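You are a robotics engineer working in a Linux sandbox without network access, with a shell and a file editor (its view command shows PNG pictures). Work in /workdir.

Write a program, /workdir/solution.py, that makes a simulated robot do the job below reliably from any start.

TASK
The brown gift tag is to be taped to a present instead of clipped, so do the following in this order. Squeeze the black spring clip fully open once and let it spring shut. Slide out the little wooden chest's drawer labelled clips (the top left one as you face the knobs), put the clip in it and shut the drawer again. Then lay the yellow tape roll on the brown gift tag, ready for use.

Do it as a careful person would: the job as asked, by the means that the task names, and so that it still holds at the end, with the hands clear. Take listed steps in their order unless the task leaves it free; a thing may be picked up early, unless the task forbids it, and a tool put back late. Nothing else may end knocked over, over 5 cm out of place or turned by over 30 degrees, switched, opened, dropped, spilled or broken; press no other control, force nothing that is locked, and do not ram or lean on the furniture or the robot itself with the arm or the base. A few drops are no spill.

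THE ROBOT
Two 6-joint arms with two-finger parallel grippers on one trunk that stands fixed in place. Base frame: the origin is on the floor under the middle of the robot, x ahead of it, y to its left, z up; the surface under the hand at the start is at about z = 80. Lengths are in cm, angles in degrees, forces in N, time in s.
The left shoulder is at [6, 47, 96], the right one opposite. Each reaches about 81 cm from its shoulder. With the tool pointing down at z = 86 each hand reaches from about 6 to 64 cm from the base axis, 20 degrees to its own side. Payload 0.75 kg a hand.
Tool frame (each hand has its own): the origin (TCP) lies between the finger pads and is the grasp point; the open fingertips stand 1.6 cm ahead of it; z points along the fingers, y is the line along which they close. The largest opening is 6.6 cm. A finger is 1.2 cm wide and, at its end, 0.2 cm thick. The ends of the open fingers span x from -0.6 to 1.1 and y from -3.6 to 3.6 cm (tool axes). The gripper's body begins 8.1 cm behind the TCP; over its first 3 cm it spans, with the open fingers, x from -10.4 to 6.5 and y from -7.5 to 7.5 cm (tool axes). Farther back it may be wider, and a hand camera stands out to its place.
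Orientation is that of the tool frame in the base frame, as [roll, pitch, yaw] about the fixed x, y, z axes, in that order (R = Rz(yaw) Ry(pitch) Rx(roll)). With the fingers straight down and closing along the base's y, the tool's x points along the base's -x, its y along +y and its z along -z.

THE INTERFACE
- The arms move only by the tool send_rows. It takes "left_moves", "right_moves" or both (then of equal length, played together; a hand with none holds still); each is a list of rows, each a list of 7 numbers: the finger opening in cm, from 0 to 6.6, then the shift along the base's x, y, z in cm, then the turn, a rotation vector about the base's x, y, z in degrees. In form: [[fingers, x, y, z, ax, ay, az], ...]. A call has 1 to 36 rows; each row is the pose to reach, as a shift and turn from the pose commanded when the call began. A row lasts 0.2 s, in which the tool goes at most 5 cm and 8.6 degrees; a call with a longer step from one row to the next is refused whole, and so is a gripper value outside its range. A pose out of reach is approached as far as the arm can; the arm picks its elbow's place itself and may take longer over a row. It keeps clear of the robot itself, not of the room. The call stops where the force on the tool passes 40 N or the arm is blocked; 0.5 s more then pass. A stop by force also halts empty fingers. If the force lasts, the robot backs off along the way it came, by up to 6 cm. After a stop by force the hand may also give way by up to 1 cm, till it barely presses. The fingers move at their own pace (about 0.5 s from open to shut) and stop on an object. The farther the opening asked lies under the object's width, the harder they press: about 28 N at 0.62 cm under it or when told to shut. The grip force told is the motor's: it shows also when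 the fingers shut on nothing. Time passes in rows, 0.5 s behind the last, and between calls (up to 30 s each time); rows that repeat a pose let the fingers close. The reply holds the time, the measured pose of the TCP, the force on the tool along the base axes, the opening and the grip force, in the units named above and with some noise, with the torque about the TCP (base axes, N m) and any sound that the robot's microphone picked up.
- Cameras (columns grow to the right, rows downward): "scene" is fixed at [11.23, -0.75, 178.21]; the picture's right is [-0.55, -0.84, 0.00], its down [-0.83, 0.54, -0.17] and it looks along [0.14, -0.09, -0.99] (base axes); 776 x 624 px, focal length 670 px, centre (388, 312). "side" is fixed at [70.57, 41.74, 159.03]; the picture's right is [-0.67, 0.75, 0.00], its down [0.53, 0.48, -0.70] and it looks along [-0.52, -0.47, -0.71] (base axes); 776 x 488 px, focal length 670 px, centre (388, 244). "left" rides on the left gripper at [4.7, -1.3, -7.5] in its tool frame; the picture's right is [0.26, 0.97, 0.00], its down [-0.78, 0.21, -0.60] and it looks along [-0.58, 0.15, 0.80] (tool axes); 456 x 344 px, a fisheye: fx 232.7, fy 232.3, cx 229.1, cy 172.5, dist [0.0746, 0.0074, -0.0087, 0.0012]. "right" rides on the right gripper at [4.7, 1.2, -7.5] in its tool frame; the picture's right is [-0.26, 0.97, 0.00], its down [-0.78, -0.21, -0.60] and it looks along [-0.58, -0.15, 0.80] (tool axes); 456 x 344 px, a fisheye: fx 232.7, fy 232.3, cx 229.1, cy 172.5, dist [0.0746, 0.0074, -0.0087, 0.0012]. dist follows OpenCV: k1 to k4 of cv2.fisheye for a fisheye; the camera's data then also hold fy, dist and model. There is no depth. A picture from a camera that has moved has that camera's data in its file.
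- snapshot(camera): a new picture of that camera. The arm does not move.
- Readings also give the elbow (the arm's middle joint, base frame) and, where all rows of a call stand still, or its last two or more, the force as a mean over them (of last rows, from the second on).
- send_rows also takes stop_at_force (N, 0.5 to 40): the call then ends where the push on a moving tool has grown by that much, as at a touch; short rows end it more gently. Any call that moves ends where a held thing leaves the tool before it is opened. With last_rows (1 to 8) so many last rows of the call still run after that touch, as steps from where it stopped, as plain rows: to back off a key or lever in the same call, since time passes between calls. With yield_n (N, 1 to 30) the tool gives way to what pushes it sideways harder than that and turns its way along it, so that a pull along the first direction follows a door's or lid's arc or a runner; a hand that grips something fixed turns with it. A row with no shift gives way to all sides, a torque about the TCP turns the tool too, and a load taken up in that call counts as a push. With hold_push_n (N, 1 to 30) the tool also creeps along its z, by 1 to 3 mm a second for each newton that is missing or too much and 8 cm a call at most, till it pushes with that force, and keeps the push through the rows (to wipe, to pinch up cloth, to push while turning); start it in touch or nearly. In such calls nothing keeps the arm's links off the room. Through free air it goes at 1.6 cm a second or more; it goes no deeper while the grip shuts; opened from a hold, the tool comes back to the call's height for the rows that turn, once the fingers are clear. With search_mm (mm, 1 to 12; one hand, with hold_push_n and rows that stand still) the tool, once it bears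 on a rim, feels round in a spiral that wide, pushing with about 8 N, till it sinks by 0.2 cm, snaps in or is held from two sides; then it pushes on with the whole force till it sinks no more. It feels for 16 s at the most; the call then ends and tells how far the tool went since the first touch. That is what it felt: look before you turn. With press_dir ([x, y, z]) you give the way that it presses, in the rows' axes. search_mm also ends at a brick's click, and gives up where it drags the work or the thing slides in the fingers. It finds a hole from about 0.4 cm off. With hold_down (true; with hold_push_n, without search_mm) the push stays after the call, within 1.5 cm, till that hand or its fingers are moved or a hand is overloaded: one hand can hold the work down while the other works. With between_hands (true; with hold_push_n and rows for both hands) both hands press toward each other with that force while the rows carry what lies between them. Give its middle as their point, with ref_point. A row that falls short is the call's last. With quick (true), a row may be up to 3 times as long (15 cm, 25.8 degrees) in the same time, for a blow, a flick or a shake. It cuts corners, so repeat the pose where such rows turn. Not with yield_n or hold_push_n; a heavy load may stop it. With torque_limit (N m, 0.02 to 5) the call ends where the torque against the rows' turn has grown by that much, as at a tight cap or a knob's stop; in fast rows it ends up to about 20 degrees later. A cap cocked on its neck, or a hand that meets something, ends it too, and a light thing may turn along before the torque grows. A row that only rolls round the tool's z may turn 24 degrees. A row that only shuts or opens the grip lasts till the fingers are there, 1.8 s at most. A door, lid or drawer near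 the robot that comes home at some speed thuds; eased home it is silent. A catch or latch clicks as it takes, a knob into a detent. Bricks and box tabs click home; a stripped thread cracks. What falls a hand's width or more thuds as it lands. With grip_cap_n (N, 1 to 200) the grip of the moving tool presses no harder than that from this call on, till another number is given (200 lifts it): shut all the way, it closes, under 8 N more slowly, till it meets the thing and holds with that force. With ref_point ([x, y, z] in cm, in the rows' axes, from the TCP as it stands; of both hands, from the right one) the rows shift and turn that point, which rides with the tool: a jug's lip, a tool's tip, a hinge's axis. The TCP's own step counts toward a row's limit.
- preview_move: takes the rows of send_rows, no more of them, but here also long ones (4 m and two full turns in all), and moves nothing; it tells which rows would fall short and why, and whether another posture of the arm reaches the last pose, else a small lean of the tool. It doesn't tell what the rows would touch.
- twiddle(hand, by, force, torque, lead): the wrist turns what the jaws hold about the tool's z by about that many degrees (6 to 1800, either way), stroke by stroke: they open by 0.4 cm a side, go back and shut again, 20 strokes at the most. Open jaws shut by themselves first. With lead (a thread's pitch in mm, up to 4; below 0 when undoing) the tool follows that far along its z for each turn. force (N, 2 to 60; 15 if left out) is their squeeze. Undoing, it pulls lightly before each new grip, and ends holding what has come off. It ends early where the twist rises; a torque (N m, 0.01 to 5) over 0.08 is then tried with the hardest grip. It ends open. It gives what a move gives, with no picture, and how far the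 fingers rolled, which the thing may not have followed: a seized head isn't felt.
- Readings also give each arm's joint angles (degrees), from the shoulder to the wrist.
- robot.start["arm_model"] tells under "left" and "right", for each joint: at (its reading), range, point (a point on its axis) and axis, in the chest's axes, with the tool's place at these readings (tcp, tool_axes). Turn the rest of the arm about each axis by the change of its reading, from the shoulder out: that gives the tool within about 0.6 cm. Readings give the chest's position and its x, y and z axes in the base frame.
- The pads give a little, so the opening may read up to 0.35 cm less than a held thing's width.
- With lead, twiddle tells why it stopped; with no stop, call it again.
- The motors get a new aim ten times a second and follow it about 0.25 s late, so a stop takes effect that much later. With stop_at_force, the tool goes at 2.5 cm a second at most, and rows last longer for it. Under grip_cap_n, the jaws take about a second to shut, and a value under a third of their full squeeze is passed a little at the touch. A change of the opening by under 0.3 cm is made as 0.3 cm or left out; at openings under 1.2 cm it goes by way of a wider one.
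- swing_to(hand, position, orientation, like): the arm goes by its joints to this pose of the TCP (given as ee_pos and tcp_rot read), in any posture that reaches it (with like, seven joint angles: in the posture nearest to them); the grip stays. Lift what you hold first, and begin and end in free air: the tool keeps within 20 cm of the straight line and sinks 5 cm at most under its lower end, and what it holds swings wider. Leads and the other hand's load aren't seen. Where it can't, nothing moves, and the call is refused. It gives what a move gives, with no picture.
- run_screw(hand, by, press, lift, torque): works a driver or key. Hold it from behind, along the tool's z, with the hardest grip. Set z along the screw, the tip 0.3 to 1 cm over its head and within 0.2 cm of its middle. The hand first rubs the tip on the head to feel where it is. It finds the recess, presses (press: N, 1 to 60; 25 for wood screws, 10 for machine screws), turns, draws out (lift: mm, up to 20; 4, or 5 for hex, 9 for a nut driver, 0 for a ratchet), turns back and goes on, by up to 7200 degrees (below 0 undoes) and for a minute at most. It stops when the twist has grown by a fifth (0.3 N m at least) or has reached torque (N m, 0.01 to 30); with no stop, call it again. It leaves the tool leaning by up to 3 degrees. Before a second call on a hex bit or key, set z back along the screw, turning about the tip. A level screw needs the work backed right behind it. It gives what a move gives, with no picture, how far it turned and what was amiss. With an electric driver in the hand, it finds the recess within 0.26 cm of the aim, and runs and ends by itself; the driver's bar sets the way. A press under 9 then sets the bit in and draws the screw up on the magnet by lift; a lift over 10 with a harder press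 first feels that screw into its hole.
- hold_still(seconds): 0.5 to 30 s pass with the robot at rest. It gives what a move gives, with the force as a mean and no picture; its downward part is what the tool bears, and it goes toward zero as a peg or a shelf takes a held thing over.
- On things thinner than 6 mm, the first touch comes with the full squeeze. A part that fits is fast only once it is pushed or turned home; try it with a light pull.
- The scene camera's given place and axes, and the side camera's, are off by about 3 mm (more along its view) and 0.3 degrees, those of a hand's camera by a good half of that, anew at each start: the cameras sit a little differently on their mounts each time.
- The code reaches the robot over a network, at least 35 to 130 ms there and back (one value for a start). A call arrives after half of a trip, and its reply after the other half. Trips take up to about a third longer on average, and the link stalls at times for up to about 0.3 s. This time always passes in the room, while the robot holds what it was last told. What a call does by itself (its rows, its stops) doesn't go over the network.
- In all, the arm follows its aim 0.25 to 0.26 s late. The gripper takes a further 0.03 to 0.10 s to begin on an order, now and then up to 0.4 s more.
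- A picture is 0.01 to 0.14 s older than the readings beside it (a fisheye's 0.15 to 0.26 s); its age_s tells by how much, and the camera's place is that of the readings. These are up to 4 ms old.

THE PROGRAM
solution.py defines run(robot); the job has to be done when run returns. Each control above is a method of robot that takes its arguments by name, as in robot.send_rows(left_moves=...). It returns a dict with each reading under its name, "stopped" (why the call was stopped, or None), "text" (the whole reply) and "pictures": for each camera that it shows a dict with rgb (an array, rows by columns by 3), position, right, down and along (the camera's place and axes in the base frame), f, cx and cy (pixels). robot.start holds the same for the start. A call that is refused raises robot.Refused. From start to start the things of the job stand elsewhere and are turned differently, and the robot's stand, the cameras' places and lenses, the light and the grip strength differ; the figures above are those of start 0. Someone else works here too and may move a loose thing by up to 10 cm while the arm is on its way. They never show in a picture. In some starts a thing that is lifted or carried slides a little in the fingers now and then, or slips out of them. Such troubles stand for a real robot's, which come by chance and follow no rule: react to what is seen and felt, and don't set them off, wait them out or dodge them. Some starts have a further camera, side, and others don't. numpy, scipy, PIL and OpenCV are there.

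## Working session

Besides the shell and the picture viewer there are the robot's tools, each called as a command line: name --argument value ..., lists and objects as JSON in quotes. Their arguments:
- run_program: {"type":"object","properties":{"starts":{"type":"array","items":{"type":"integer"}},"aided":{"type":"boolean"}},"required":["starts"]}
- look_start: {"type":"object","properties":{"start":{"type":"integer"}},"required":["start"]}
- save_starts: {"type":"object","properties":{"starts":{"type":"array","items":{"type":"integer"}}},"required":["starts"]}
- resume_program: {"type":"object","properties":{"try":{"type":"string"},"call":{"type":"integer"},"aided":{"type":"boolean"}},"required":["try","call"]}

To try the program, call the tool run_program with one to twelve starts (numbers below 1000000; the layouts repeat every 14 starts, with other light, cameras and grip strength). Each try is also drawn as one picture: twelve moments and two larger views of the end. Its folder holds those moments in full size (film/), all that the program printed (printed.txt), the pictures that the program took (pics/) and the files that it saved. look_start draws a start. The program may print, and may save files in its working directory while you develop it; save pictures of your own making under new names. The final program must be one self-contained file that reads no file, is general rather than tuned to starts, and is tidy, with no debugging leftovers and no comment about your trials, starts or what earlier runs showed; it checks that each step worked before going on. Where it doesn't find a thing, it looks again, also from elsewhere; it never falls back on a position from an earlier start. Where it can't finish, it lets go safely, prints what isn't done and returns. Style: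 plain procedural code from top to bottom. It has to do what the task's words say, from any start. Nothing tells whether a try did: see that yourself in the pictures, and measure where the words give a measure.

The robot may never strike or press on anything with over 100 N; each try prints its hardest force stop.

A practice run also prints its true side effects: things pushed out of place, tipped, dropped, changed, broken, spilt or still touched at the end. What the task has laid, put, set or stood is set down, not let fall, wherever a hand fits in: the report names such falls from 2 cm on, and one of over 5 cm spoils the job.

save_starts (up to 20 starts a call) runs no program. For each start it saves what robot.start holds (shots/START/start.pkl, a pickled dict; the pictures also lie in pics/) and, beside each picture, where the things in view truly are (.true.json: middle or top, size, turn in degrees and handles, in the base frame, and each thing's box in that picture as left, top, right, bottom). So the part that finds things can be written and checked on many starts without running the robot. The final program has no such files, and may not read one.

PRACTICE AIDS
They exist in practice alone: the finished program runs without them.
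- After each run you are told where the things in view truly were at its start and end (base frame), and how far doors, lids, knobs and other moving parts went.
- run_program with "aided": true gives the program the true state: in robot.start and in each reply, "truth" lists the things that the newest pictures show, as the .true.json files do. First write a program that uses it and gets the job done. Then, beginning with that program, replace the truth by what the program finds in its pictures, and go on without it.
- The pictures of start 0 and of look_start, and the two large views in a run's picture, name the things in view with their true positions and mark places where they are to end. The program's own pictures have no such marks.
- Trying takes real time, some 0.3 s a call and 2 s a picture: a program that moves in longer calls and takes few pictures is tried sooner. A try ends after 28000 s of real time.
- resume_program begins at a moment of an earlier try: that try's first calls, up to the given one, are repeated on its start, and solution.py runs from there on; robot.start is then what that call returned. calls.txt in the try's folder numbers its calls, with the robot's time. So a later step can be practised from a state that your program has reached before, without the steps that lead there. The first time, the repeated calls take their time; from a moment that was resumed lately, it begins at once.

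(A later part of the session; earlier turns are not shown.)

```bash
cd /workdir; cat src/00_head.py src/10_geom.py src/20_move.py src/25_plan.py
```

```text
"""Squeeze the spring clip, put it away in the clips drawer, and lay the tape roll on the gift tag.

Lengths are in cm, angles in degrees, forces in N. A pose is a 4 x 4 matrix in the base frame.
Things are found by fitting their outlines to pictures. The left hand holds the clip while the
right one pinches it; the left hand then works the drawer and lays the tape.
"""
import itertools

import cv2
import numpy as np
from numpy.linalg import inv, norm
from scipy.ndimage import map_coordinates
from scipy.optimize import least_squares
from scipy.spatial.transform import Rotation

TABLE = 80.0
WIDE = 6.6
GRIP_FORCE = 14
EASY_REACH = 64
TRIES = 6

# Half the play that friction leaves in each joint, what each cm of reach adds to it, and how far
# each joint's reading may be off.
JOINT_PLAY = np.array([0.1, 0.45, 0.3, 0.1, 0.1, 0.1])
PLAY_BY_REACH = np.array([0, 0.01, 0, 0, 0, 0])
JOINT_DOUBT = np.array([0.8, 0.8, 1.2, 1.8, 1.8, 3.0])

# The corners of a finger in the tool frame, with y counted from the gripping face.
FINGER = np.array([[0.83, 0, 1.67], [-0.13, 0, 1.68], [-2.45, 0.62, -4.9], [1.87, 0.55, -3.38],
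                   [1.87, 2.36, -3.38], [0.83, 0.29, 1.67], [3.0, 0.7, -5.4], [3.0, 2.8, -5.4],
                   [-2.45, 0.9, -8.1], [3.0, 0.9, -8.1], [-2.45, 4.2, -8.1], [3.0, 4.2, -8.1],
                   [-2.45, 2.8, -4.9], [3.0, 4.2, -5.8]])
FINGER_FACES = [[0, 1, 2, 3], [0, 5, 4, 3]]
FINGER_SOLIDS = FINGER_FACES + [[2, 3, 4, 6, 7, 12], [2, 6, 7, 8, 9, 10, 11, 12, 13]]
# The rest of a hand, as the low and high corners of boxes: camera, rail, housing and bracket.
HAND_BOXES = [[[3.6, -2.6, -10], [6.5, 2.6, -6.5]], [[-3, -7.5, -11], [3, 7.5, -8.1]],
              [[-4, -4, -20], [4, 4, -11]], [[-10.4, -2.3, -13], [-6, 2.3, -8.4]]]

# The clip: x runs from its mouth to its levers, y along its hinge, z up from its flat plate.
CLIP_WIDTH, CLIP_THICKNESS = 3.2, 1.3
CLIP_PLATE = [[-2.2, 0], [2.4, 0], [2.4, 0.09], [-2.2, 0.09]]
CLIP_JAW = [[-2.2, 0.09], [-0.28, 1.12], [2.4, 1.8], [2.4, 1.89], [-0.3, 1.21], [-2.2, 0.17]]
CLIP_HINGE, CLIP_BARREL = np.array([0, 0, 0.65]), 0.55
# The range of the finger opening when the levers between the fingers are at their stop.
PINCHED = (0.35, 0.92)

TAPE_RADIUS, TAPE_CORE, TAPE_HEIGHT = 2.4, 1.7, 1.5
TAG_RIM = [[-4, -2.3], [2.95, -2.3], [4, -1.22], [4, 1.22], [2.95, 2.3], [-4, 2.3]]

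# The chest: the origin is the head of its top left knob with the drawer shut; x points into
# the chest, y to the left and z up.
KNOB_HEIGHT = 11.2
DRAWER_PLACES = np.array([[0, -10.8 * column, -7.9 * row] for row in range(2) for column in range(3)])
LABEL = np.array([[1.45, -2.52, 2.08], [1.45, 2.52, 2.08], [1.45, 2.52, 3.54], [1.45, -2.52, 3.54]])
CHEST_BOXES = np.array([[[1.9, -27.3, -11.2], [17, 5.7, 5.3]], [[-0.8, -22.4, -0.8], [2, -10, 0.8]],
                        [[-0.8, -22.4, -8.7], [2, 0.8, -7.1]]])
DRAWER_BOXES = np.array([[[-0.8, -0.8, -0.8], [1.5, 0.8, 0.8]], [[1.45, -4.95, -2.45], [2, 4.95, 4.55]],
                         [[2, -4.95, -2.45], [2.9, 4.95, 2.45]], [[2, 4.45, -2.45], [15, 4.95, 2.45]],
                         [[2, -4.95, -2.45], [15, -4.45, 2.45]]])
DRAWER_FLOOR, DRAWER_OUT = -2.1, 10.0
# How much the fingers open to let go inside the drawer.
DRAWER_SLACK = 0.6


class Setback(Exception):
    """A step did not go as it should."""


def expect(condition, trouble):
    if not condition:
        raise Setback(trouble)


# ---------------------------------------------------------------- frames

def rot(degrees):
    """Rotation matrix of a rotation vector."""
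    return cv2.Rodrigues(np.radians(np.asarray(degrees, float)))[0]


def frame(position=(0, 0, 0), axes=np.eye(3)):
    pose = np.eye(4)
    pose[:3, :3], pose[:3, 3] = axes, position
    return pose


def apply(pose, points):
    return np.asarray(points, float) @ pose[:3, :3].T + pose[:3, 3]


def gap(start, end):
    """Shift and turn from one pose to another, in base axes."""
    turn = Rotation.from_matrix(end[:3, :3] @ start[:3, :3].T)
    return np.r_[end[:3, 3] - start[:3, 3], turn.as_rotvec(degrees=True)]


def moved(pose, shift, turn=(0, 0, 0)):
    """A pose shifted, and turned about its own origin, in base axes."""
    return frame(pose[:3, 3] + shift, rot(turn) @ pose[:3, :3])


def heading(vector):
    return np.degrees(np.arctan2(vector[1], vector[0]))


def leaning(yaw, tilt, bank=0):
    """Tool axes with the fingers down, swung by tilt toward the heading yaw and by bank to its right."""
    return rot([0, 0, yaw]) @ rot([-bank, 0, 0]) @ rot([0, -tilt, 0]) @ np.diag([-1.0, 1.0, -1.0])


def grid(*axes):
    return np.array(list(itertools.product(*axes)), float)


def steps(reach, step):
    """Even steps from -reach to reach."""
    return step * np.arange(-round(reach / step), round(reach / step) + 1)


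# ---------------------------------------------------------------- shapes

def circle(radius, count, height=0.0):
    angles = np.arange(count) * 2 * np.pi / count
    return np.c_[radius * np.cos(angles), radius * np.sin(angles), np.full(count, height)]


def corners(box):
    return grid(*np.transpose(box))


def strip(first, second):
    """The four-cornered faces between two closed rims."""
    return list(np.stack([first, np.roll(first, -1, 0), np.roll(second, -1, 0), second], 1))


def rim(face, spacing):
    """Points all round a polygon, and the way the rim runs at each."""
    points, ways = [], []
    for a, b in zip(face, np.roll(face, -1, 0)):
        count = max(1, round(norm(b - a) / spacing))
        points.append(a + np.outer((np.arange(count) + 0.5) / count, b - a))
        ways.append(np.tile((b - a) / norm(b - a), (count, 1)))
    return np.vstack(points), np.vstack(ways)


def shape(faces):
    """A body given by its faces, made ready for drawing its outline."""
    points, ways = (np.vstack(part) for part in zip(*(rim(face, 0.25) for face in faces)))
    single = np.unique(points.round(3), axis=0, return_index=True)[1]
    borders = [np.linspace(face, np.roll(face, -1, 0), 5, False, axis=1).reshape(-1, 3) for face in faces]
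    return {"points": points[single], "ways": ways[single], "borders": np.vstack(borders),
            "ends": np.cumsum([len(border) for border in borders])[:-1]}


def bands(face, inward, outward):
    """Pairs of points just inside and just outside a flat convex polygon."""
    points, ways = rim(face, 0.8)
    normals = np.cross(ways, np.cross(face[1] - face[0], face[2] - face[1]))
    normals /= norm(normals, axis=1, keepdims=True)
    return np.stack([points - inward * normals, points + outward * normals])


def fingers(parts, opening):
    """These parts of a finger, for both fingers at an opening."""
    return [(FINGER[part] + [0, opening / 2, 0]) * [1, side, 1] for side in (1, -1) for part in parts]


def hand_points(opening):
    """Points on the edges of a hand, in its tool frame."""
    edges = [pair for solid in fingers(FINGER_SOLIDS, opening) for pair in itertools.combinations(solid, 2)]
    edges += [(a, b) for box in HAND_BOXES for a, b in itertools.combinations(corners(box), 2)
              if (a != b).sum() == 1]
    points = np.vstack([np.linspace(a, b, int(norm(b - a) / 0.4) + 2) for a, b in edges])
    return points[np.unique(np.round(points / 0.3), axis=0, return_index=True)[1]]


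def clip_faces():
    faces = []
    for profile in (CLIP_PLATE, CLIP_JAW, circle(CLIP_BARREL, 10)[:, :2] + CLIP_HINGE[::2]):
        ends = [np.insert(np.array(profile, float), 1, side * CLIP_WIDTH / 2, 1) for side in (1, -1)]
        faces += ends + strip(*ends)
    return faces


def tape_faces():
    """The yellow of the roll as it is seen from its -x side."""
    top = circle(TAPE_RADIUS, 32, TAPE_HEIGHT)
    return strip(top, circle(TAPE_CORE, 32, TAPE_HEIGHT)) + strip(top, circle(TAPE_RADIUS, 32))[7:25]


CLIP_ON_BACK = frame([-0.2, 0, 1.25], rot([180, 0, 0]) @ rot([0, 14.1, 0]))

# The pinching hand in the clip's frame: along the hinge, a little from the levers' end.
PINCH = frame([2.65, -1.0, 0.8], rot([0, -7, 0]) @ rot([0, 0, 15]) @ [[-1, 0, 0], [0, 0, 1], [0, 1, 0]])

# Each thing is low in its blend of red, green and blue, by at least its contrast. Its bands,
# tried at its yaws, tell roughly where it is; its rests are the ways in which it can lie there.
# It counts as seen where the fit of its shape passes its score.
CLIP = {"name": "clip", "blend": (1, 0, 0), "contrast": 0.1, "score": 0.65, "shape": shape(clip_faces()),
        "bands": bands(np.array([[-2.3, -1.6, 0.8], [2.3, -1.6, 0.8], [2.3, 1.6, 0.8], [-2.3, 1.6, 0.8]]), 0.7, 0.9),
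        "yaws": range(0, 180, 20),
        "rests": [frame(axes=rot([0, 0, yaw])) @ rest for yaw in (0, 180) for rest in (
            frame(), CLIP_ON_BACK, frame([0, 0.7, 1.6], rot([90, 0, 0])), frame([0, -0.7, 1.6], rot([-90, 0, 0])))]}
TAPE = {"name": "tape", "blend": (0, -1, 1), "contrast": 0.04, "score": 0.55, "shape": shape(tape_faces()),
        "bands": np.stack([np.vstack([circle(radius, 16, TAPE_HEIGHT) for radius in radii])
                           for radii in ((2.05, 2.05), (3.6, 1.2))]),
        "yaws": [0], "rests": [frame()]}
TAG = {"name": "tag", "blend": (0.3, 0, 1), "contrast": 0.03, "score": 0.78,
       "shape": shape([np.insert(TAG_RIM, 2, 0, 1)]), "bands": bands(np.insert(TAG_RIM, 2, 0, 1), 0.6, 0.6),
       "yaws": range(0, 180, 15), "rests": [frame(), frame(axes=rot([0, 0, 180]))]}
LABELS = {"blend": (1, 0, -1), "contrast": 0.04, "shape": shape([LABEL + place for place in DRAWER_PLACES]),
          "bands": np.hstack([bands(LABEL + place, 0.6, 0.6)[:, ::2] for place in DRAWER_PLACES])}
OWN_LABEL, OTHER_LABELS = shape([LABEL]), shape([LABEL + place for place in DRAWER_PLACES[1:]])
TAPE_SOLID = np.vstack([circle(TAPE_RADIUS + 0.1, 12, height) for height in (0, TAPE_HEIGHT)])


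# ---------------------------------------------------------------- arms

def kinematics(hand, joints):
    """The tool's pose at these joint angles, and its shift and turn for a degree of each joint."""
    link, pivots, axes = np.eye(4), [], []
    for pivot, axis, angle in zip(hand["pivots"], hand["axes"], joints - hand["zero"]):
        pivots.append(apply(link, pivot))
        axes.append(link[:3, :3] @ axis)
        turn = rot(axis * angle)
        link = link @ frame(pivot - turn @ pivot, turn)
    pose = link @ hand["home"]
    return pose, np.vstack([np.radians(np.cross(axes, pose[:3, 3] - pivots)).T, np.transpose(axes)])


def solve(hand, pose, joints):
    """Joint angles for a pose, near the given ones, and whether they reach it."""
    weights = np.repeat([1, 0.3], 3)
    for _ in range(25):
        now, slope = kinematics(hand, joints)
        miss, slope = gap(now, pose) * weights, slope * weights[:, None]
        if abs(miss).max() < 0.005:
            return joints, True
        step = np.linalg.solve(slope.T @ slope + 1e-4 * np.eye(6), slope.T @ miss)
        joints = joints + step * min(1, 25 / abs(step).max())
    return joints, False


def posture(hand, pose):
    """The joint angles that give the tool this pose; None if it is out of easy reach."""
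    joints = np.array([hand["zero"][0], 15, 90, 0, 70, 0.0])
    now, slope = kinematics(hand, joints)
    shoulder = hand["pivots"][0]
    joints[0] += slope[5, 0] * (heading(pose[:3, 3] - shoulder) - heading(now[:3, 3] - shoulder))
    now, slope = kinematics(hand, joints)
    joints[5] = gap(now, pose)[3:] @ slope[3:, 5]
    joints, reached = solve(hand, pose, joints)
    joints = (joints + 180) % 360 - 180
    low, high = hand["range"].T
    easy = (joints > low + 6).all() and (joints < high - 6).all() and joints[2] > 18 and joints[4] > 8
    return joints if reached and easy else None


def reaches(hand, poses, spare=1.0):
    """Whether the arm has these poses in reach, with some cm to spare both outward and inward."""
    for pose in poses:
        outward = (pose[:3, 3] - hand["pivots"][0]) * [1, 1, 0]
        if any(posture(hand, moved(pose, way * outward / norm(outward))) is None for way in (spare, -spare)):
            return False
    return True


def read(hand, reply):
    """Take over a reply's readings of this hand."""
    name = hand["name"]
    axes = Rotation.from_euler("xyz", reply[name + "_tcp_rot"], degrees=True).as_matrix()
    hand["read"] = frame(reply[name + "_ee_pos"], axes)
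    hand["joints"] = solve(hand, hand["read"], np.delete(reply[name + "_joint angles"], 2))[0]
    hand["pose"] = kinematics(hand, hand["joints"] + hand["bias"])[0]
    hand["opening"] = reply[name + "_opening"]


def new_hand(robot, name):
    model = robot.start["arm_model"][name]
    trunk = frame(robot.start["chest position"], np.transpose(robot.start["chest axes"]))
    hand = {"robot": robot, "name": name, "side": 1 if name == "left" else -1,
            "grip": WIDE, "load": None, "bias": np.zeros(6), "lead": np.zeros(6),
            "zero": np.delete(model["at"], 2), "range": np.delete(model["range"], 2, 0),
            "pivots": apply(trunk, np.delete(model["point"], 2, 0)),
            "axes": np.delete(model["axis"], 2, 0) @ trunk[:3, :3].T,
            "home": trunk @ frame(model["tcp"], np.transpose(model["tool_axes"]))}
    read(hand, robot.start)
    hand["command"] = hand["read"]
    hand["mount"] = inv(hand["read"]) @ camera_pose(robot.start["pictures"][name])
    return hand


def send(hand, shifts, **options):
    """Play rows of shifts and turns; tells whether they ran to their end."""
    rows = [[hand["grip"], *map(float, shift)] for shift in shifts]
    reply = hand["robot"].send_rows(**{hand["name"] + "_moves": rows}, **options)
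    read(hand, reply)
    hand["command"] = moved(hand["command"], *np.split(shifts[-1], 2))
    if reply["stopped"]:
        hand.update(command=hand["read"], lead=np.zeros(6))
    if hand["load"] and ("left the tool" in str(reply["stopped"]) or hand["opening"] < hand["load"]["width"] / 2):
        name, hand["load"] = hand["load"]["name"], None
        raise Setback(f"the {name} slipped out of the {hand['name']} hand")
    return not reply["stopped"]


def set_grip(hand, opening, force=200):
    hand["grip"] = opening
    send(hand, np.zeros((3, 6)), grip_cap_n=force)


def path(hand, start, end, pace):
    """Poses on the straight line between two poses, turning as the joints would; None if out of reach."""
    first = hand["joints"] + hand["bias"] if start is hand["pose"] else posture(hand, start)
    last = posture(hand, end)
    if first is None or last is None:
        return None
    turn = max(norm(kinematics(hand, at)[1][3:] @ (last - first)) for at in np.linspace(first, last, 5))
    count = int(max(norm(end[:3, 3] - start[:3, 3]), turn / 2) / pace) + 1
    return [frame(start[:3, 3] + share * (end - start)[:3, 3],
                  kinematics(hand, first + share * (last - first))[0][:3, :3])
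            for share in np.arange(1, count + 1) / count]


def move(hand, target, pace=2.7):
    """Go straight to a pose at pace cm a row, leading each joint by what its friction holds back."""
    for _ in range(6):
        poses = path(hand, hand["pose"], target, pace)
        expect(poses, f"a place is out of the {hand['name']} hand's reach")
        joints, lead, rows = hand["joints"], hand["lead"], []
        sag = solve(hand, hand["command"], joints)[0] - joints - lead
        for pose in poses[:26]:
            aim = solve(hand, pose, joints + hand["bias"])[0] - hand["bias"]
            play = JOINT_PLAY + PLAY_BY_REACH * norm((pose[:3, 3] - hand["pivots"][0])[:2])
            lead = np.where(abs(aim - joints) > 0.08, play * np.sign(aim - joints), lead)
            rows.append(gap(hand["command"], kinematics(hand, aim + sag + lead)[0]))
            joints = aim
        hand["lead"] = lead
        ended = send(hand, rows + rows[-1:] * 2)
        if not ended or len(poses) <= 26:
            return ended
    return False


def go(hand, target, within=0.15, pace=2.7, tries=4):
    """Go to a pose and correct until the readings agree with it, above all between the fingers."""
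    for _ in range(tries):
        if norm(gap(frame(), inv(target) @ hand["pose"]) * [0.7, 1, 0.4, 0.1, 0.1, 0.1]) < within:
            return
        expect(move(hand, target, pace), f"the {hand['name']} arm was stopped on its way")


def backed(pose, distance):
    """A tool pose drawn back along its fingers."""
    return pose @ frame([0, 0, -distance])


# ---------------------------------------------------------------- keeping clear

def drawer_pose(world):
    return world["chest"] @ frame([-world["out"], 0, 0])


def chest_boxes(world):
    return np.vstack([CHEST_BOXES, DRAWER_BOXES - [world["out"], 0, 0]])


def clearance(world, points, tape=False):
    """How far a set of points, or each of several sets, stays from the chest and, if asked, the tape."""
    bodies = [(world["chest"], chest_boxes(world))] if "chest" in world else []
    if tape and "tape" in world:
        bodies.append((world["tape"], [np.array([TAPE_SOLID.min(0), TAPE_SOLID.max(0)])]))
    least = np.full(points.shape[:-2], np.inf)
    for pose, boxes in bodies:
        local = apply(inv(pose), points)
        for low, high in boxes:
            beyond = np.maximum(low - local, local - high)
            distance = norm(np.maximum(beyond, 0), axis=-1) + np.minimum(beyond.max(-1), 0)
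            least = np.minimum(least, distance.min(-1))
    return least


def laden_points(hand, opening):
    """Points on a hand and on what it holds, in its tool frame."""
    load = [apply(hand["load"]["pose"], hand["load"]["points"])] if hand["load"] else []
    return np.vstack([hand_points(opening)] + load)


def raised(hand, pose, height):
    """A pose brought up to a height, and as far in toward the shoulder as the arm's reach then asks."""
    inward = (hand["pivots"][0] - pose[:3, 3]) * [1, 1, 0]
    poses = (moved(pose, share * inward + [0, 0, height - pose[2, 3]]) for share in np.arange(0, 0.3, 0.03))
    return next((higher for higher in poses if reaches(hand, [higher])), pose)


def travel(hand, world, target, within=0.3):
    """Go to a pose by the lowest way that keeps clear of the table and the chest."""
    points = laden_points(hand, max(hand["grip"], hand["opening"]))

    def room(poses):
        placed = np.array([apply(pose, points) for pose in poses])
        return min(clearance(world, placed).min(), placed[..., 2].min() - TABLE)

    needed = min(2.0, room([hand["pose"], target]) - 0.3)
    for height in [None] + list(TABLE + np.arange(6, 32, 4)):
        stops = [hand["pose"], target]
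        if height:
            stops[1:1] = [raised(hand, pose, height) for pose in stops if pose[2, 3] < height]
        legs = [path(hand, start, end, 1.5) for start, end in zip(stops, stops[1:])]
        if all(legs) and room(sum(legs, [])) > needed:
            for stop in stops[1:-1]:
                go(hand, stop, 1.5)
            return go(hand, target, within)
    raise Setback(f"the {hand['name']} hand has no clear way")


def park(hand, world):
    """Take a hand out of the way and out of the scene camera's view."""
    travel(hand, world, frame([28, 42 * hand["side"], TABLE + 28], leaning(0, 0)), 3)


def choose(hand, world, poses, costs, tape=False):
    """The cheapest of these poses that the hand can come to along its fingers, or None."""
    points = laden_points(hand, hand["opening"] + 1.5 if hand["load"] else WIDE)
    rooms = np.array([clearance(world, np.array([apply(backed(pose, back), points) for back in (0, 4, 9)]),
                                tape).min() for pose in poses])
    for best in np.argsort(np.array(costs) - 20 * np.minimum(rooms, 2)):
        if rooms[best] > 0.4 and reaches(hand, [poses[best], backed(poses[best], 9)], 3):
            return poses[best]
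    return None


def grasp(axes, point, height):
    """The tool pose with the ends of the pads over a point and the fingertips at a height."""
    position = point - axes @ [0.35, 0, 1.2]
    position[2] = height - (FINGER[:2] @ axes[2]).min()
    return frame(position, axes)
```

```bash
cd /workdir; cat src/30_see.py src/40_find.py
```

```text
# ---------------------------------------------------------------- pictures

def camera_pose(picture):
    return frame(picture["position"], np.transpose([picture["right"], picture["down"], picture["along"]]))


def snapshot(robot, camera):
    view = dict(robot.snapshot(camera=camera)["pictures"][camera])
    view["pose"] = camera_pose(view)
    view["hidden"] = np.zeros(view["rgb"].shape[:2], bool)
    return view


def project(view, points):
    """Pixels of points given in the base frame."""
    x, y, z = np.moveaxis(apply(inv(view["pose"]), points), -1, 0)
    if view.get("model") == "fisheye":
        radius = np.hypot(x, y) + 1e-9
        angle = np.minimum(np.arctan2(radius, z), 1.6)
        scale = angle * np.polyval(np.r_[view["dist"][::-1], 1], angle ** 2) / radius
    else:
        scale = 1 / np.maximum(z, 1e-3)
    return np.stack([view["f"] * scale * x + view["cx"],
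                     view.get("fy", view["f"]) * scale * y + view["cy"]], -1)


def hide(view, solids, pose, margin=3):
    """The view with the pixels masked that these convex solids cover."""
    mask = np.zeros(view["hidden"].shape, np.uint8)
    for solid in solids:
        edges = [np.linspace(a, b, 5) for a, b in itertools.combinations(solid, 2)]
        pixels = project(view, apply(pose, np.vstack(edges)))
        cv2.fillConvexPoly(mask, cv2.convexHull(np.int32(np.clip(pixels, -2000, 2000).round())), 1)
    disc = cv2.getStructuringElement(cv2.MORPH_ELLIPSE, (2 * margin + 1, 2 * margin + 1))
    return dict(view, hidden=view["hidden"] | (cv2.dilate(mask, disc) > 0))


def look(hand):
    """A new picture of this hand's camera, with its own fingers masked."""
    view = snapshot(hand["robot"], hand["name"])
    view["pose"] = hand["pose"] @ hand["mount"]
    return hide(view, fingers(FINGER_SOLIDS, hand["opening"]), hand["pose"])


def channel(view, thing):
    """The thing's blend of colours in units of its contrast; not a number where it is masked."""
    smooth = cv2.GaussianBlur(view["rgb"].astype(np.float32), (0, 0), 0.6)
    image = smooth @ np.float32(thing["blend"]) / np.percentile(smooth[::4, ::4, 0], 85)
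    return np.where(view["hidden"], np.nan, image / thing["contrast"])


def sample(image, pixels, order=1):
    return map_coordinates(image, [pixels[..., 1], pixels[..., 0]], order=order, cval=np.nan)


def outline(view, body, pose):
    """Points of a shape that lie on its silhouette, with their outward normals in the picture."""
    pixels = project(view, apply(pose, body["points"]))
    normals = (project(view, apply(pose, body["points"] + 0.01 * body["ways"])) - pixels)[:, ::-1] * [1, -1]
    normals /= norm(normals, axis=1, keepdims=True) + 1e-9
    borders = project(view, apply(pose, body["borders"]))
    corner = borders.min(0) - 3
    zoom = min(6.0, 700 / (borders.max(0) - corner).max())
    mask = np.zeros(((borders.max(0) - corner + 3) * zoom + 1).astype(int)[::-1], np.float32)
    for border in np.split(np.int32((borders - corner) * zoom * 16), body["ends"]):
        cv2.fillPoly(mask, [border], 1.0, shift=4)
    ahead, behind = (sample(mask, (pixels - corner) * zoom + way * normals) > 0.5 for way in (2.5, -2.5))
    keep = ahead != behind
    return body["points"][keep], np.where(ahead[:, None], -normals, normals)[keep]


def find_edges(image, pixels, normals, reach):
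    """Where the image rises most along each normal, and how far that edge is trusted (0 to 1)."""
    offsets = steps(reach + 1, 0.25)
    profile = sample(image, pixels[:, None] + offsets[:, None] * normals[:, None])
    rise, offsets = np.nan_to_num(profile[:, 8:] - profile[:, :-8]), offsets[4:-4]
    best = np.argmax(rise * (1 - 0.5 * (offsets / reach) ** 2), 1)
    height = rise[np.arange(len(best)), best]
    near = np.maximum(rise - 0.6 * height[:, None], 0) * (abs(offsets - offsets[best, None]) <= 2)
    found = (near @ offsets) / (near.sum(1) + 1e-9)
    return pixels + found[:, None] * normals, np.clip(height - 0.5, 0, 1)


def align(view, image, body, start, doubt, reach, axes=np.eye(3)):
    """Fit a shape to the edges within reach of its outline, beginning at the pose start.

    doubt tells how far start may be off, along and about the given axes.
    Returns a score from 0 to 1, the share of the outline that lies on an edge, and the pose.
    """
    ways, step = np.kron(np.eye(2), axes) * doubt, np.zeros(6)
    scale = view["f"] / norm(start[:3, 3] - view["pose"][:3, 3])

    def place(trial):
        return moved(start, *np.split(ways @ trial, 2))

    for width in np.maximum(2, reach * scale * np.array([1, 0.6, 0.3, 0.1, 0])):
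        points, normals = outline(view, body, place(step))
        pixels = project(view, apply(place(step), points))
        seen = np.isfinite(sample(image, pixels + 2 * normals) + sample(image, pixels - 2 * normals))
        if seen.sum() < 10:
            return 0.0, start
        points, normals = points[seen], normals[seen]
        edges, trust = find_edges(image, pixels[seen], normals, width)
        tried = step + 0.01 * np.vstack([np.zeros(6), np.eye(6)])
        misses = np.array([((project(view, apply(place(t), points)) - edges) * normals).sum(1) for t in tried])
        slope, change = (misses[1:] - misses[0]).T * 100, np.zeros(6)
        for _ in range(5):
            miss = misses[0] + slope @ change
            weighed = slope.T * trust * min(1.0, 50 / len(points)) / ((width / 3) ** 2 + miss ** 2)
            change = -np.linalg.solve(weighed @ slope + np.eye(6), weighed @ misses[0] + step)
        step = step + change
    share = np.mean(trust / (1 + (miss / 1.2) ** 4))
    return share * min(1.0, seen.mean() / 0.5) / (1 + (step @ step / 80) ** 2), place(step)


def best_fit(view, image, body, starts, doubt, reach, axes=np.eye(3)):
    return max((align(view, image, body, start, doubt, reach, axes) for start in starts),
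               key=lambda fit: fit[0], default=(0.0, None))


def scan(view, image, thing, poses, shifts, count):
    """The shifted poses, at most count, at which the thing's bands show the most contrast."""
    scores = []
    for pose in poses:
        inner, outer = sample(image, project(view, apply(pose, thing["bands"])[:, None] + shifts[:, None]), 0)
        rises = np.tanh((outer - inner) / 4)
        scores.append(np.nansum(rises, 1) / np.maximum(np.isfinite(rises).sum(1), 0.6 * rises.shape[1]))
    turns, scores, found = np.argmax(scores, 0), np.max(scores, 0), []
    least = max(0.15, 0.6 * scores.max())
    while len(found) < count and scores.max() > least:
        best = np.argmax(scores)
        found.append(moved(poses[turns[best]], shifts[best]))
        scores[norm(shifts - shifts[best], axis=1) < 2] = 0
    return found


# ---------------------------------------------------------------- finding things

def locate_camera(hand):
    """Find where the camera sits on the hand from the outline of its open fingers."""
    view = dict(snapshot(hand["robot"], hand["name"]), pose=hand["mount"])
    tips = shape(fingers(FINGER_FACES, hand["opening"]))
    front = tips["points"][:, 2] > -1.6
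    tips.update(points=tips["points"][front], ways=tips["ways"][front])
    score, tool = align(view, channel(view, CLIP), tips, frame(), [0.25] * 3 + [0.15] * 3, 0.5)
    if score > 0.6:
        hand["mount"] = inv(tool) @ hand["mount"]
    return score > 0.6


def find(view, thing, near, reach):
    """Score and pose of a thing that lies level with the point near, within reach (x, y) of it."""
    image = channel(view, thing)
    shifts = grid(steps(reach[0], 0.5), steps(reach[1], 0.5), [0])
    places = scan(view, image, thing, [frame(near, rot([0, 0, yaw])) for yaw in thing["yaws"]], shifts, 4)
    if thing is TAPE:
        places = [facing(view, place) for place in places]
    starts = [place @ rest for place in places for rest in thing["rests"]]
    return best_fit(view, image, thing["shape"], starts, [1, 1, 0.4, 1.5, 1.5, 15], 0.8)


def facing(view, tape):
    """The tape's pose, turned about its axis to show its -x side to the camera."""
    return tape @ frame(axes=rot([0, 0, heading(-apply(inv(tape), view["pose"][:3, 3]))]))


def find_chest(view):
    """Score and pose of the chest, sought by its six labels all over the far side of the table."""
    image = channel(view, LABELS)
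    poses = [frame([54, 5, TABLE + KNOB_HEIGHT], rot([0, 0, yaw]) @ rot([roll, 0, 0]))
             for yaw in steps(12, 12) for roll in steps(7, 3.5)]
    starts = scan(view, image, LABELS, poses, grid(steps(12, 1), steps(18, 1), steps(2, 1)), 6)
    return best_fit(view, image, LABELS["shape"], starts, [3, 3, 3, 6, 6, 10], 1.0)


def calibrate(world):
    """Find the chest's place and the error of each joint's reading from the sightings of the chest."""
    middle = frame(LABEL.mean(0) + DRAWER_PLACES.mean(0))

    def unpack(values):
        chest = frame([values[0], values[1], TABLE + KNOB_HEIGHT], rot([0, 0, values[2]]))
        return chest, {"left": values[3:9] * JOINT_DOUBT, "right": values[9:] * JOINT_DOUBT}

    def misses(values):
        chest, biases = unpack(values)
        found = [gap(kinematics(hand, joints + biases[hand["name"]])[0] @ seen @ middle, chest @ middle)
                 for hand, joints, seen in world["sightings"]]
        return np.r_[np.ravel(found / np.repeat([0.2, 0.5], 3)), values[3:]]

    world["chest"], biases = unpack(least_squares(misses, np.zeros(15)).x)
    for hand, _, _ in world["sightings"]:
        hand["bias"] = biases[hand["name"]]
        hand["pose"] = kinematics(hand, hand["joints"] + hand["bias"])[0]


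def survey(hand, world):
    """Look at the chest from different postures, to find it and to learn this arm's errors."""
    side = hand["side"]
    for y, yaw in ((4, -15), (14, -25), (-4, 5)):
        travel(hand, world, frame([29, y * side, TABLE + 23], leaning(yaw * side, 58)), 2)
        if locate_camera(hand):
            view = look(hand)
            score, chest = find_chest(view)
            if score > 0.8 and np.isfinite(sample(channel(view, LABELS), project(
                    view, apply(chest, LABELS["shape"]["points"])))).mean() > 0.85:
                break
    else:
        raise Setback(f"the {hand['name']} hand does not see the chest")
    world["sightings"].append((hand, hand["joints"], inv(hand["pose"]) @ chest))
    calibrate(world)
    for place, yaw, tilt in (([-13, -2, 6], 0, 45), ([-14, 3, 6], -35, 32), ([-15, -5, 4], -20, 40)):
        place = np.multiply(place, [1, side, 1]) + (DRAWER_PLACES[2] if side < 0 else 0)
        travel(hand, world, drawer_pose(world) @ frame(place, leaning(yaw * side, tilt)), 2)
        view = look(hand)
        starts = [moved(world["chest"], shift) for shift in grid([0], [-1, 1], [-1, 0, 1])]
        score, chest = best_fit(view, channel(view, LABELS), LABELS["shape"], starts, [2, 2, 2, 4, 4, 4], 0.8)
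        if score > 0.8:
            world["sightings"].append((hand, hand["joints"], inv(hand["pose"]) @ chest))
            calibrate(world)


def spot(view, world, thing, near, reach):
    """Note where a thing lies before the chest, if this view shows it within reach of a point."""
    view = hide(view, map(corners, chest_boxes(world)), world["chest"])
    if thing is TAG:
        view = hide(view, [TAPE_SOLID], world["tape"], 2)
    score, pose = find(view, thing, [near[0], near[1], TABLE], reach)
    seen = score > thing["score"] and pose[0, 3] < world["chest"][0, 3]
    if seen:
        world[thing["name"]] = pose
    return seen


def fixed_views(world):
    """New pictures of the fixed cameras, one after the other, with the hands out of the way."""
    for hand in world["hands"]:
        park(hand, world)
    robot = world["hands"][0]["robot"]
    for camera in ("scene", "side"):
        if camera in robot.start["pictures"]:
            yield snapshot(robot, camera)


def hand_views(world):
    """New pictures of the table from the hands' cameras, one after the other."""
    for x, y, tilt in ((25, 22, 5), (24, 6, 15), (34, 20, 20)):
        for hand in world["hands"]:
            travel(hand, world, frame([x, y * hand["side"], TABLE + 19], leaning(-25 * hand["side"], tilt)), 2)
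            view = look(hand)
            park(hand, world)
            yield view


def all_views(world):
    yield from fixed_views(world)
    yield from hand_views(world)


def search(world, *things, views=all_views):
    """Look for things all over the table before the chest; tells whether all were found."""
    middle = apply(world["chest"], [-14, 0, 0])
    for view in views(world):
        things = [thing for thing in things if not spot(view, world, thing, middle, [14, 35])]
        if not things:
            return True
    return False


def seek(world, *things):
    expect(search(world, *things), f"the {' or the '.join(thing['name'] for thing in things)} is not to be seen")


def see_drawer(hand, world):
    """Look at the labels, and note where the chest stands and how far its clips drawer is out."""
    view = look(hand)
    around = hide(view, map(corners, DRAWER_BOXES[1:]), drawer_pose(world))
    score, chest = align(around, channel(around, LABELS), OTHER_LABELS, world["chest"], [0.6] * 3 + [1] * 3, 0.7)
    slack = 0.03 if score > 0.6 else 0.4
    chest = chest if score > 0.6 else world["chest"]
    starts = [chest @ frame([-out, 0, 0]) for out in np.arange(0, 11, 0.7)]
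    score, drawer = best_fit(view, channel(view, LABELS), OWN_LABEL, starts,
                             [1, slack + world["out"] / 50, slack + world["out"] / 50, 0.3, 0.3, 0.3], 0.5,
                             chest[:3, :3])
    expect(score > 0.7, "the clips drawer's label is not to be seen")
    world["out"] = -apply(inv(chest), drawer[:3, 3])[0]
    world["chest"] = frame(apply(drawer, [world["out"], 0, 0]), world["chest"][:3, :3])


def clip_in_drawer(world):
    """Whether a fixed camera shows the clip on the floor of the open drawer."""
    middle = apply(drawer_pose(world), [7.4, 0, DRAWER_FLOOR])
    darker_than_shadows = dict(CLIP, contrast=0.16)
    return any(find(view, darker_than_shadows, middle, [4.5, 4])[0] > 0.6 for view in fixed_views(world))


def tape_on_tag(world):
    """Whether the first picture to show both has the tape near the middle of the tag."""
    for view in all_views(world):
        if all(spot(view, world, thing, world["tag"][:3, 3], [12, 12]) for thing in (TAPE, TAG)):
            return (abs(apply(inv(world["tag"]), world["tape"][:3, 3])[:2]) < [1.6, 1]).all()
    return False
```

```bash
cd /workdir; cat src/45_take.py src/50_job.py; cat dev/sum.sh dev/ed.py
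```

```text
# ---------------------------------------------------------------- taking and setting down

def on_its_side(clip):
    return abs(clip[2, 1]) > 0.7


def clip_grasp(hand, world, along=-0.2, yaws=(0, 180), height=0.45):
    """A grasp across the clip from above, this far along it, turned from it by one of the yaws."""
    clip = world["clip"]
    point = apply(clip, CLIP_HINGE + [along, 0, 0.12 * along])
    height = apply(clip, CLIP["shape"]["points"])[:, 2].min() + (1.3 if on_its_side(clip) else height)
    options = grid(yaws, range(-10, 41, 10))
    poses = [grasp(leaning(heading(clip[:3, 0]) + yaw, tilt), point, height) for yaw, tilt in options]
    costs = [abs(tilt - 10) + 10 * pose[0, 0] for (_, tilt), pose in zip(options, poses)]
    return choose(hand, world, poses, costs, tape=True)


def squeeze_grasp(hand, world):
    """A grasp on the levers if the clip lies on its side; else one near its mouth that leaves them free."""
    if on_its_side(world["clip"]):
        return clip_grasp(hand, world, along=2.0)
    return clip_grasp(hand, world, along=-1.3, yaws=(0,), height=0.3)


def tape_grasp(hand, world):
    tape = world["tape"]
    options = grid(range(-180, 180, 15), range(0, 41, 5))
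    poses = [grasp(leaning(yaw, tilt), tape[:3, 3], tape[2, 3] + 0.4) for yaw, tilt in options]
    costs = [abs(tilt - 15) + abs(yaw + 35 * hand["side"]) / 5 for yaw, tilt in options]
    return choose(hand, world, poses, costs)


def close_in(hand, world, thing, plan):
    """Bring the open fingers round a thing on the table, looking again as they come nearer."""
    name = thing["name"]
    for _ in range(4):
        goal = plan(hand, world)
        expect(goal is not None, f"the {hand['name']} hand cannot get at the {name}")
        for back in (9, 3):
            travel(hand, world, backed(goal, back))
            before = world[name]
            seen = spot(look(hand), world, thing, before[:3, 3], [12, 12])
            expect(seen or back > 3, f"the {name} is not where it was")
            shift, turn = np.split(gap(before, world[name]), 2)
            turn = turn if thing is CLIP else np.zeros(3)
            if norm(shift) > 2 or norm(turn) > 15:
                break
            arm = goal[:3, 3] - before[:3, 3]
            goal = moved(goal, shift + rot(turn * [0, 0, 1]) @ arm - arm, turn * [0, 0, 1])
        else:
            go(hand, backed(goal, 1), pace=1)
            move(hand, goal, 0.5)
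            return
    raise Setback(f"the {name} does not lie still")


def lift(hand, world, thing):
    """Grip the thing between the fingers and raise it a little."""
    pose = world[thing["name"]]
    width = 2 * TAPE_RADIUS if thing is TAPE else CLIP_THICKNESS if on_its_side(pose) else CLIP_WIDTH
    set_grip(hand, 0, GRIP_FORCE)
    expect(abs(hand["opening"] - width) < 0.5, f"the {hand['name']} hand missed the {thing['name']}")
    hand["load"] = {"name": thing["name"], "width": width, "points": thing["shape"]["points"][::8],
                    "pose": inv(hand["pose"]) @ pose, "taken": hand["pose"]}
    move(hand, moved(hand["pose"], [0, 0, 3.5]), 1)


def setting_pose(hand, world, point):
    """The pose that sets the held thing on a point as level as it lay; the clip with its levers ahead."""
    load, poses, costs = hand["load"], [], []
    for yaw in range(-180, 180, 10):
        pose = frame(axes=rot([0, 0, yaw]) @ load["taken"][:3, :3])
        thing = pose @ load["pose"]
        poses.append(moved(pose, point - [*thing[:2, 3], apply(thing, load["points"])[:, 2].min()]))
        turn = heading(thing[:3, 0]) if load["name"] == "clip" else heading(pose[:3, 1]) - 90 + 20 * hand["side"]
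        costs.append(abs(turn) / 5)
    goal = choose(hand, world, poses, costs)
    expect(goal is not None, f"the {hand['name']} hand cannot set the {load['name']} down there")
    return goal


def lower(hand, world, goal, slack=1.5):
    """Bring the held thing down to its place along the fingers, open them by slack, and draw back."""
    travel(hand, world, backed(goal, 3), 0.2)
    go(hand, backed(goal, 1), pace=1, tries=2)
    move(hand, goal, 0.4)
    go(hand, goal, 0.25, 0.4, tries=1)
    load, hand["load"] = hand["load"], None
    world[load["name"]] = hand["pose"] @ load["pose"]
    set_grip(hand, min(WIDE, hand["opening"] + slack))
    move(hand, backed(hand["pose"], 7), 1.2)
    set_grip(hand, WIDE)


def free_place(world, other):
    """A point on the table that both hands reach well, away from another thing."""
    places = [np.array([world["chest"][0, 3] - 19, y, TABLE]) for y in (6, 10, 2, 14, -2)]
    return max(places, key=lambda place: min(8, norm(place - world[other["name"]][:3, 3] - [0, 2, 0])))


def relay(world, thing, plan, other):
    """Move a thing that lies awkwardly to a free place, with whichever hand gets at it."""
    left, right = world["hands"]
    hand, idle = (left, right) if plan(right, world) is None else (right, left)
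    park(idle, world)
    close_in(hand, world, thing, plan)
    lift(hand, world, thing)
    lower(hand, world, setting_pose(hand, world, free_place(world, other)))
    park(hand, world)


def free_hands(world):
    """Let go safely: put back what is held, and draw the fingers out of whatever is round them."""
    for hand in world["hands"][::-1]:
        if hand["load"]:
            lower(hand, world, hand["load"]["taken"])
        elif hand["grip"] < WIDE or hand["pose"][2, 3] < TABLE + 4:
            set_grip(hand, min(WIDE, max(hand["grip"], hand["opening"] + 0.7)))
            move(hand, backed(hand["pose"], 7), 1.2)
            set_grip(hand, WIDE)


# ---------------------------------------------------------------- the clip

def pinch(hand, world):
    """Squeeze the levers between these fingers as far as they go, and let them spring back."""
    set_grip(hand, 2.6)
    set_grip(hand, 0)
    world["squeezed"] = PINCHED[0] < hand["opening"] < PINCHED[1]
    set_grip(hand, 4.5)
    expect(world["squeezed"], "the clip did not open fully")


def pinch_held_clip(world):
    """Show the clip in the left hand to the right one, which closes in by sight and pinches it."""
    left, right = world["hands"]
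    shown = frame(free_place(world, TAPE) + [0, 0, 6], rot([-45, 0, 0]))
    travel(left, world, shown @ inv(left["load"]["pose"]))
    clip = left["pose"] @ left["load"]["pose"]
    for back, opening in ((8, WIDE), (2.5, 4.5), (0, 4.5)):
        if opening != right["grip"]:
            set_grip(right, opening)
        travel(right, world, backed(clip @ PINCH, back), 0.15 + back / 20)
        view = hide(look(right), fingers(FINGER_SOLIDS, left["opening"]), left["pose"], 8)
        starts = [clip @ frame([x, 0, z], rot([0, turn, 0]))
                  for x, z, turn in grid([0, -0.7, 0.7], [0, -0.7, 0.7], [0, -15, 15])]
        score, clip = best_fit(view, channel(view, CLIP), CLIP["shape"], starts,
                               [0.6, 0.4, 0.6, 1.5, 10, 1.5], 0.4, clip[:3, :3])
        expect(score > 0.5, "the right hand does not see the clip")
    go(right, clip @ PINCH, 0.2, 0.5)
    pinch(right, world)
    move(right, backed(right["pose"], 8), 1.2)
    set_grip(right, WIDE)
    park(right, world)


def squeeze_clip(world):
    """Squeeze the clip fully open once, and leave it lying on the table."""
    left = world["hands"][0]
    seek(world, CLIP, TAPE)
    if world["squeezed"]:
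        return
    if squeeze_grasp(left, world) is None:
        relay(world, CLIP, clip_grasp, TAPE)
    close_in(left, world, CLIP, squeeze_grasp)
    if on_its_side(world["clip"]):
        pinch(left, world)
    else:
        if world["clip"][2, 2] < 0:
            world["clip"] = world["clip"] @ inv(CLIP_ON_BACK)
        lift(left, world, CLIP)
        pinch_held_clip(world)
    free_hands(world)


# ---------------------------------------------------------------- the drawer

def knob_grasp(hand, world):
    """The steepest grasp on the knob that stays in reach all along the drawer's way."""
    for yaw, tilt in ((0, 45), (0, 55), (-10, 55), (-20, 55)):
        pose = drawer_pose(world) @ frame(axes=leaning(yaw, tilt)) @ frame([-0.2, 0, -0.7])
        if reaches(hand, [moved(pose, world["chest"][:3, 0] * (world["out"] - out)) for out in (0, DRAWER_OUT)]):
            return pose
    raise Setback("the drawer's knob is out of reach")


def slide_drawer(world, out):
    """Take the clips drawer by its knob, ease it to this far out, and look how far out it then is."""
    left = world["hands"][0]
    if world["setbacks"]:
        world["sightings"].clear()
        survey(left, world)
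    for back in (9, 3):
        travel(left, world, backed(knob_grasp(left, world), back))
        see_drawer(left, world)
    set_grip(left, 3.8)
    go(left, backed(knob_grasp(left, world), 1), pace=1)
    move(left, knob_grasp(left, world), 0.5)
    set_grip(left, 0, 20)
    expect(0.8 < left["opening"] < 2, "the left hand missed the knob")
    held, way = left["pose"], world["out"] - out
    for short, pace in ((5, 1), (1.5, 0.7), (0, 0.08)):
        if abs(way) > short:
            move(left, moved(held, (way - np.sign(way) * short) * world["chest"][:3, 0]), pace)
    world["out"] = max(0, world["out"] + (held - left["pose"])[:3, 3] @ world["chest"][:3, 0])
    set_grip(left, 3.8)
    move(left, backed(left["pose"], 6), 1.2)
    set_grip(left, WIDE)
    see_drawer(left, world)


def open_drawer(world):
    slide_drawer(world, DRAWER_OUT)
    expect(world["out"] > DRAWER_OUT - 0.8, "the drawer did not come out far enough")


def shut_drawer(world):
    slide_drawer(world, -0.3)
    expect(world["out"] < 0.2, "the drawer is not shut")


def place_in_drawer(hand, world):
    """The pose that sets the held clip on the drawer's floor with the most room round the fingers."""
    middle = apply(drawer_pose(world), [2.4 + world["out"] / 2, 0, DRAWER_FLOOR])
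    points = laden_points(hand, hand["opening"] + DRAWER_SLACK)
    taken, found = np.degrees(np.arccos(-hand["load"]["taken"][2, 2])), []
    for yaw, tilt, bank in grid((-30, -15, 0, 15), range(5, 26, 5), range(0, 26, 5)):
        pose = grasp(leaning(yaw, tilt, bank), middle, middle[2])
        pose[2, 3] += middle[2] + 0.15 - apply(pose, points)[:, 2].min()
        low = points[apply(pose, points)[:, 2] < middle[2] + 8.5]
        for axis in (1, 0, 1):
            shifts = np.outer(steps(2.4, 0.2), world["chest"][:3, axis])
            rooms = clearance(world, apply(pose, low) + shifts[:, None])
            pose = moved(pose, shifts[np.argmax(rooms - 0.02 * norm(shifts, axis=1))])
        found.append((rooms.max() - 0.012 * (abs(tilt - taken) + bank), pose))
    for _, pose in sorted(found, key=lambda option: -option[0]):
        if reaches(hand, [pose, backed(pose, 8)]):
            return pose
    raise Setback("the inside of the drawer is out of reach")


def stow_clip(world):
    """Set the clip into the drawer. Where the open drawer hides or bars it, move it clear first."""
    left = world["hands"][0]
    if world["setbacks"] and not search(world, CLIP, views=fixed_views):
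        if world["out"] > 5 and clip_in_drawer(world):
            return
        world.pop("clip", None)
    if "clip" not in world or clip_grasp(left, world) is None:
        if world["out"] > 1:
            shut_drawer(world)
        seek(world, CLIP)
        relay(world, CLIP, clip_grasp, TAPE)
    if world["out"] < DRAWER_OUT - 0.8:
        open_drawer(world)
    close_in(left, world, CLIP, clip_grasp)
    lift(left, world, CLIP)
    goal = place_in_drawer(left, world)
    travel(left, world, backed(goal, 8))
    lower(left, world, goal, DRAWER_SLACK)
    expect(clip_in_drawer(world) or not search(world, CLIP), "the clip did not stay in the drawer")


# ---------------------------------------------------------------- the tape

def lay_tape(world):
    """Lay the tape on the middle of the tag, by way of the right hand where it lies far to the right."""
    left = world["hands"][0]
    seek(world, TAPE, TAG)
    if norm((world["tape"][:3, 3] - left["pivots"][0])[:2]) > EASY_REACH or tape_grasp(left, world) is None:
        relay(world, TAPE, tape_grasp, TAG)
    close_in(left, world, TAPE, tape_grasp)
    lift(left, world, TAPE)
    for _ in range(3):
        before = world["tag"][:3, 3]
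        travel(left, world, moved(setting_pose(left, world, before), [0, 0, 6]))
        view = look(left)
        held = facing(view, left["pose"] @ left["load"]["pose"])
        score, seen = align(view, channel(view, TAPE), TAPE["shape"], held, [0.6, 0.3, 0.6, 1, 10, 0.1], 0.8,
                            left["pose"][:3, :3])
        world["tape"] = seen if score > TAPE["score"] else held
        left["load"]["pose"] = inv(left["pose"]) @ world["tape"]
        expect(spot(view, world, TAG, before, [12, 12]), "the tag is not where it was")
        if norm(world["tag"][:3, 3] - before) < 2:
            break
    lower(left, world, setting_pose(left, world, world["tag"][:3, 3]))
    expect(tape_on_tag(world), "the tape does not lie on the tag")


# ---------------------------------------------------------------- the job

def look_round(world):
    left, right = world["hands"]
    for hand, other in ((right, left), (left, right)):
        park(other, world)
        survey(hand, world)


def run(robot):
    world = {"hands": [new_hand(robot, "left"), new_hand(robot, "right")],
             "sightings": [], "out": 0.0, "squeezed": False, "setbacks": 0}
    jobs = [(look_round, "finding the chest"), (squeeze_clip, "squeezing the clip"),
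            (open_drawer, "opening the drawer"), (stow_clip, "putting the clip into the drawer"),
            (shut_drawer, "shutting the drawer"), (lay_tape, "laying the tape on the tag")]
    while jobs and world["setbacks"] < TRIES:
        job, name = jobs[0]
        try:
            free_hands(world)
            job(world)
            jobs, world["setbacks"] = jobs[1:], 0
        except (Setback, robot.Refused) as trouble:
            print(f"While {name}: {trouble}.")
            world["setbacks"] += 1
    try:
        free_hands(world)
        for hand in world["hands"]:
            park(hand, world)
    except (Setback, robot.Refused) as trouble:
        print(f"While clearing the hands: {trouble}.")
    print("Not done: " + ", ".join(name for _, name in jobs) + "." if jobs else "The job is done.")
# short summary of runs
for d in "$@"; do echo "== $d"; cut -c1-170 $d/trace.txt | sed 's/  */ /g' | grep -E "in drawer|STOPPED|move lower left to \[[45]|fit [a-z_]* [a-z]* 0\.[0-7]|PRINT|calls 4" | grep -v "other 0\.[67]" | cut -c1-140 | head -${N:-12}; done
def sub(f,a,b):
    f='/workdir/src/'+f if not f.startswith('dev') else '/workdir/'+f
    s=open(f).read(); assert s.count(a)==1,(f,a,s.count(a)); open(f,'w').write(s.replace(a,b))
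def cut(f,a,b,new):
    f='/workdir/src/'+f
    s=open(f).read(); i=s.index(a); j=s.index(b,i) if b else len(s); open(f,'w').write(s[:i]+new+s[j:])
```

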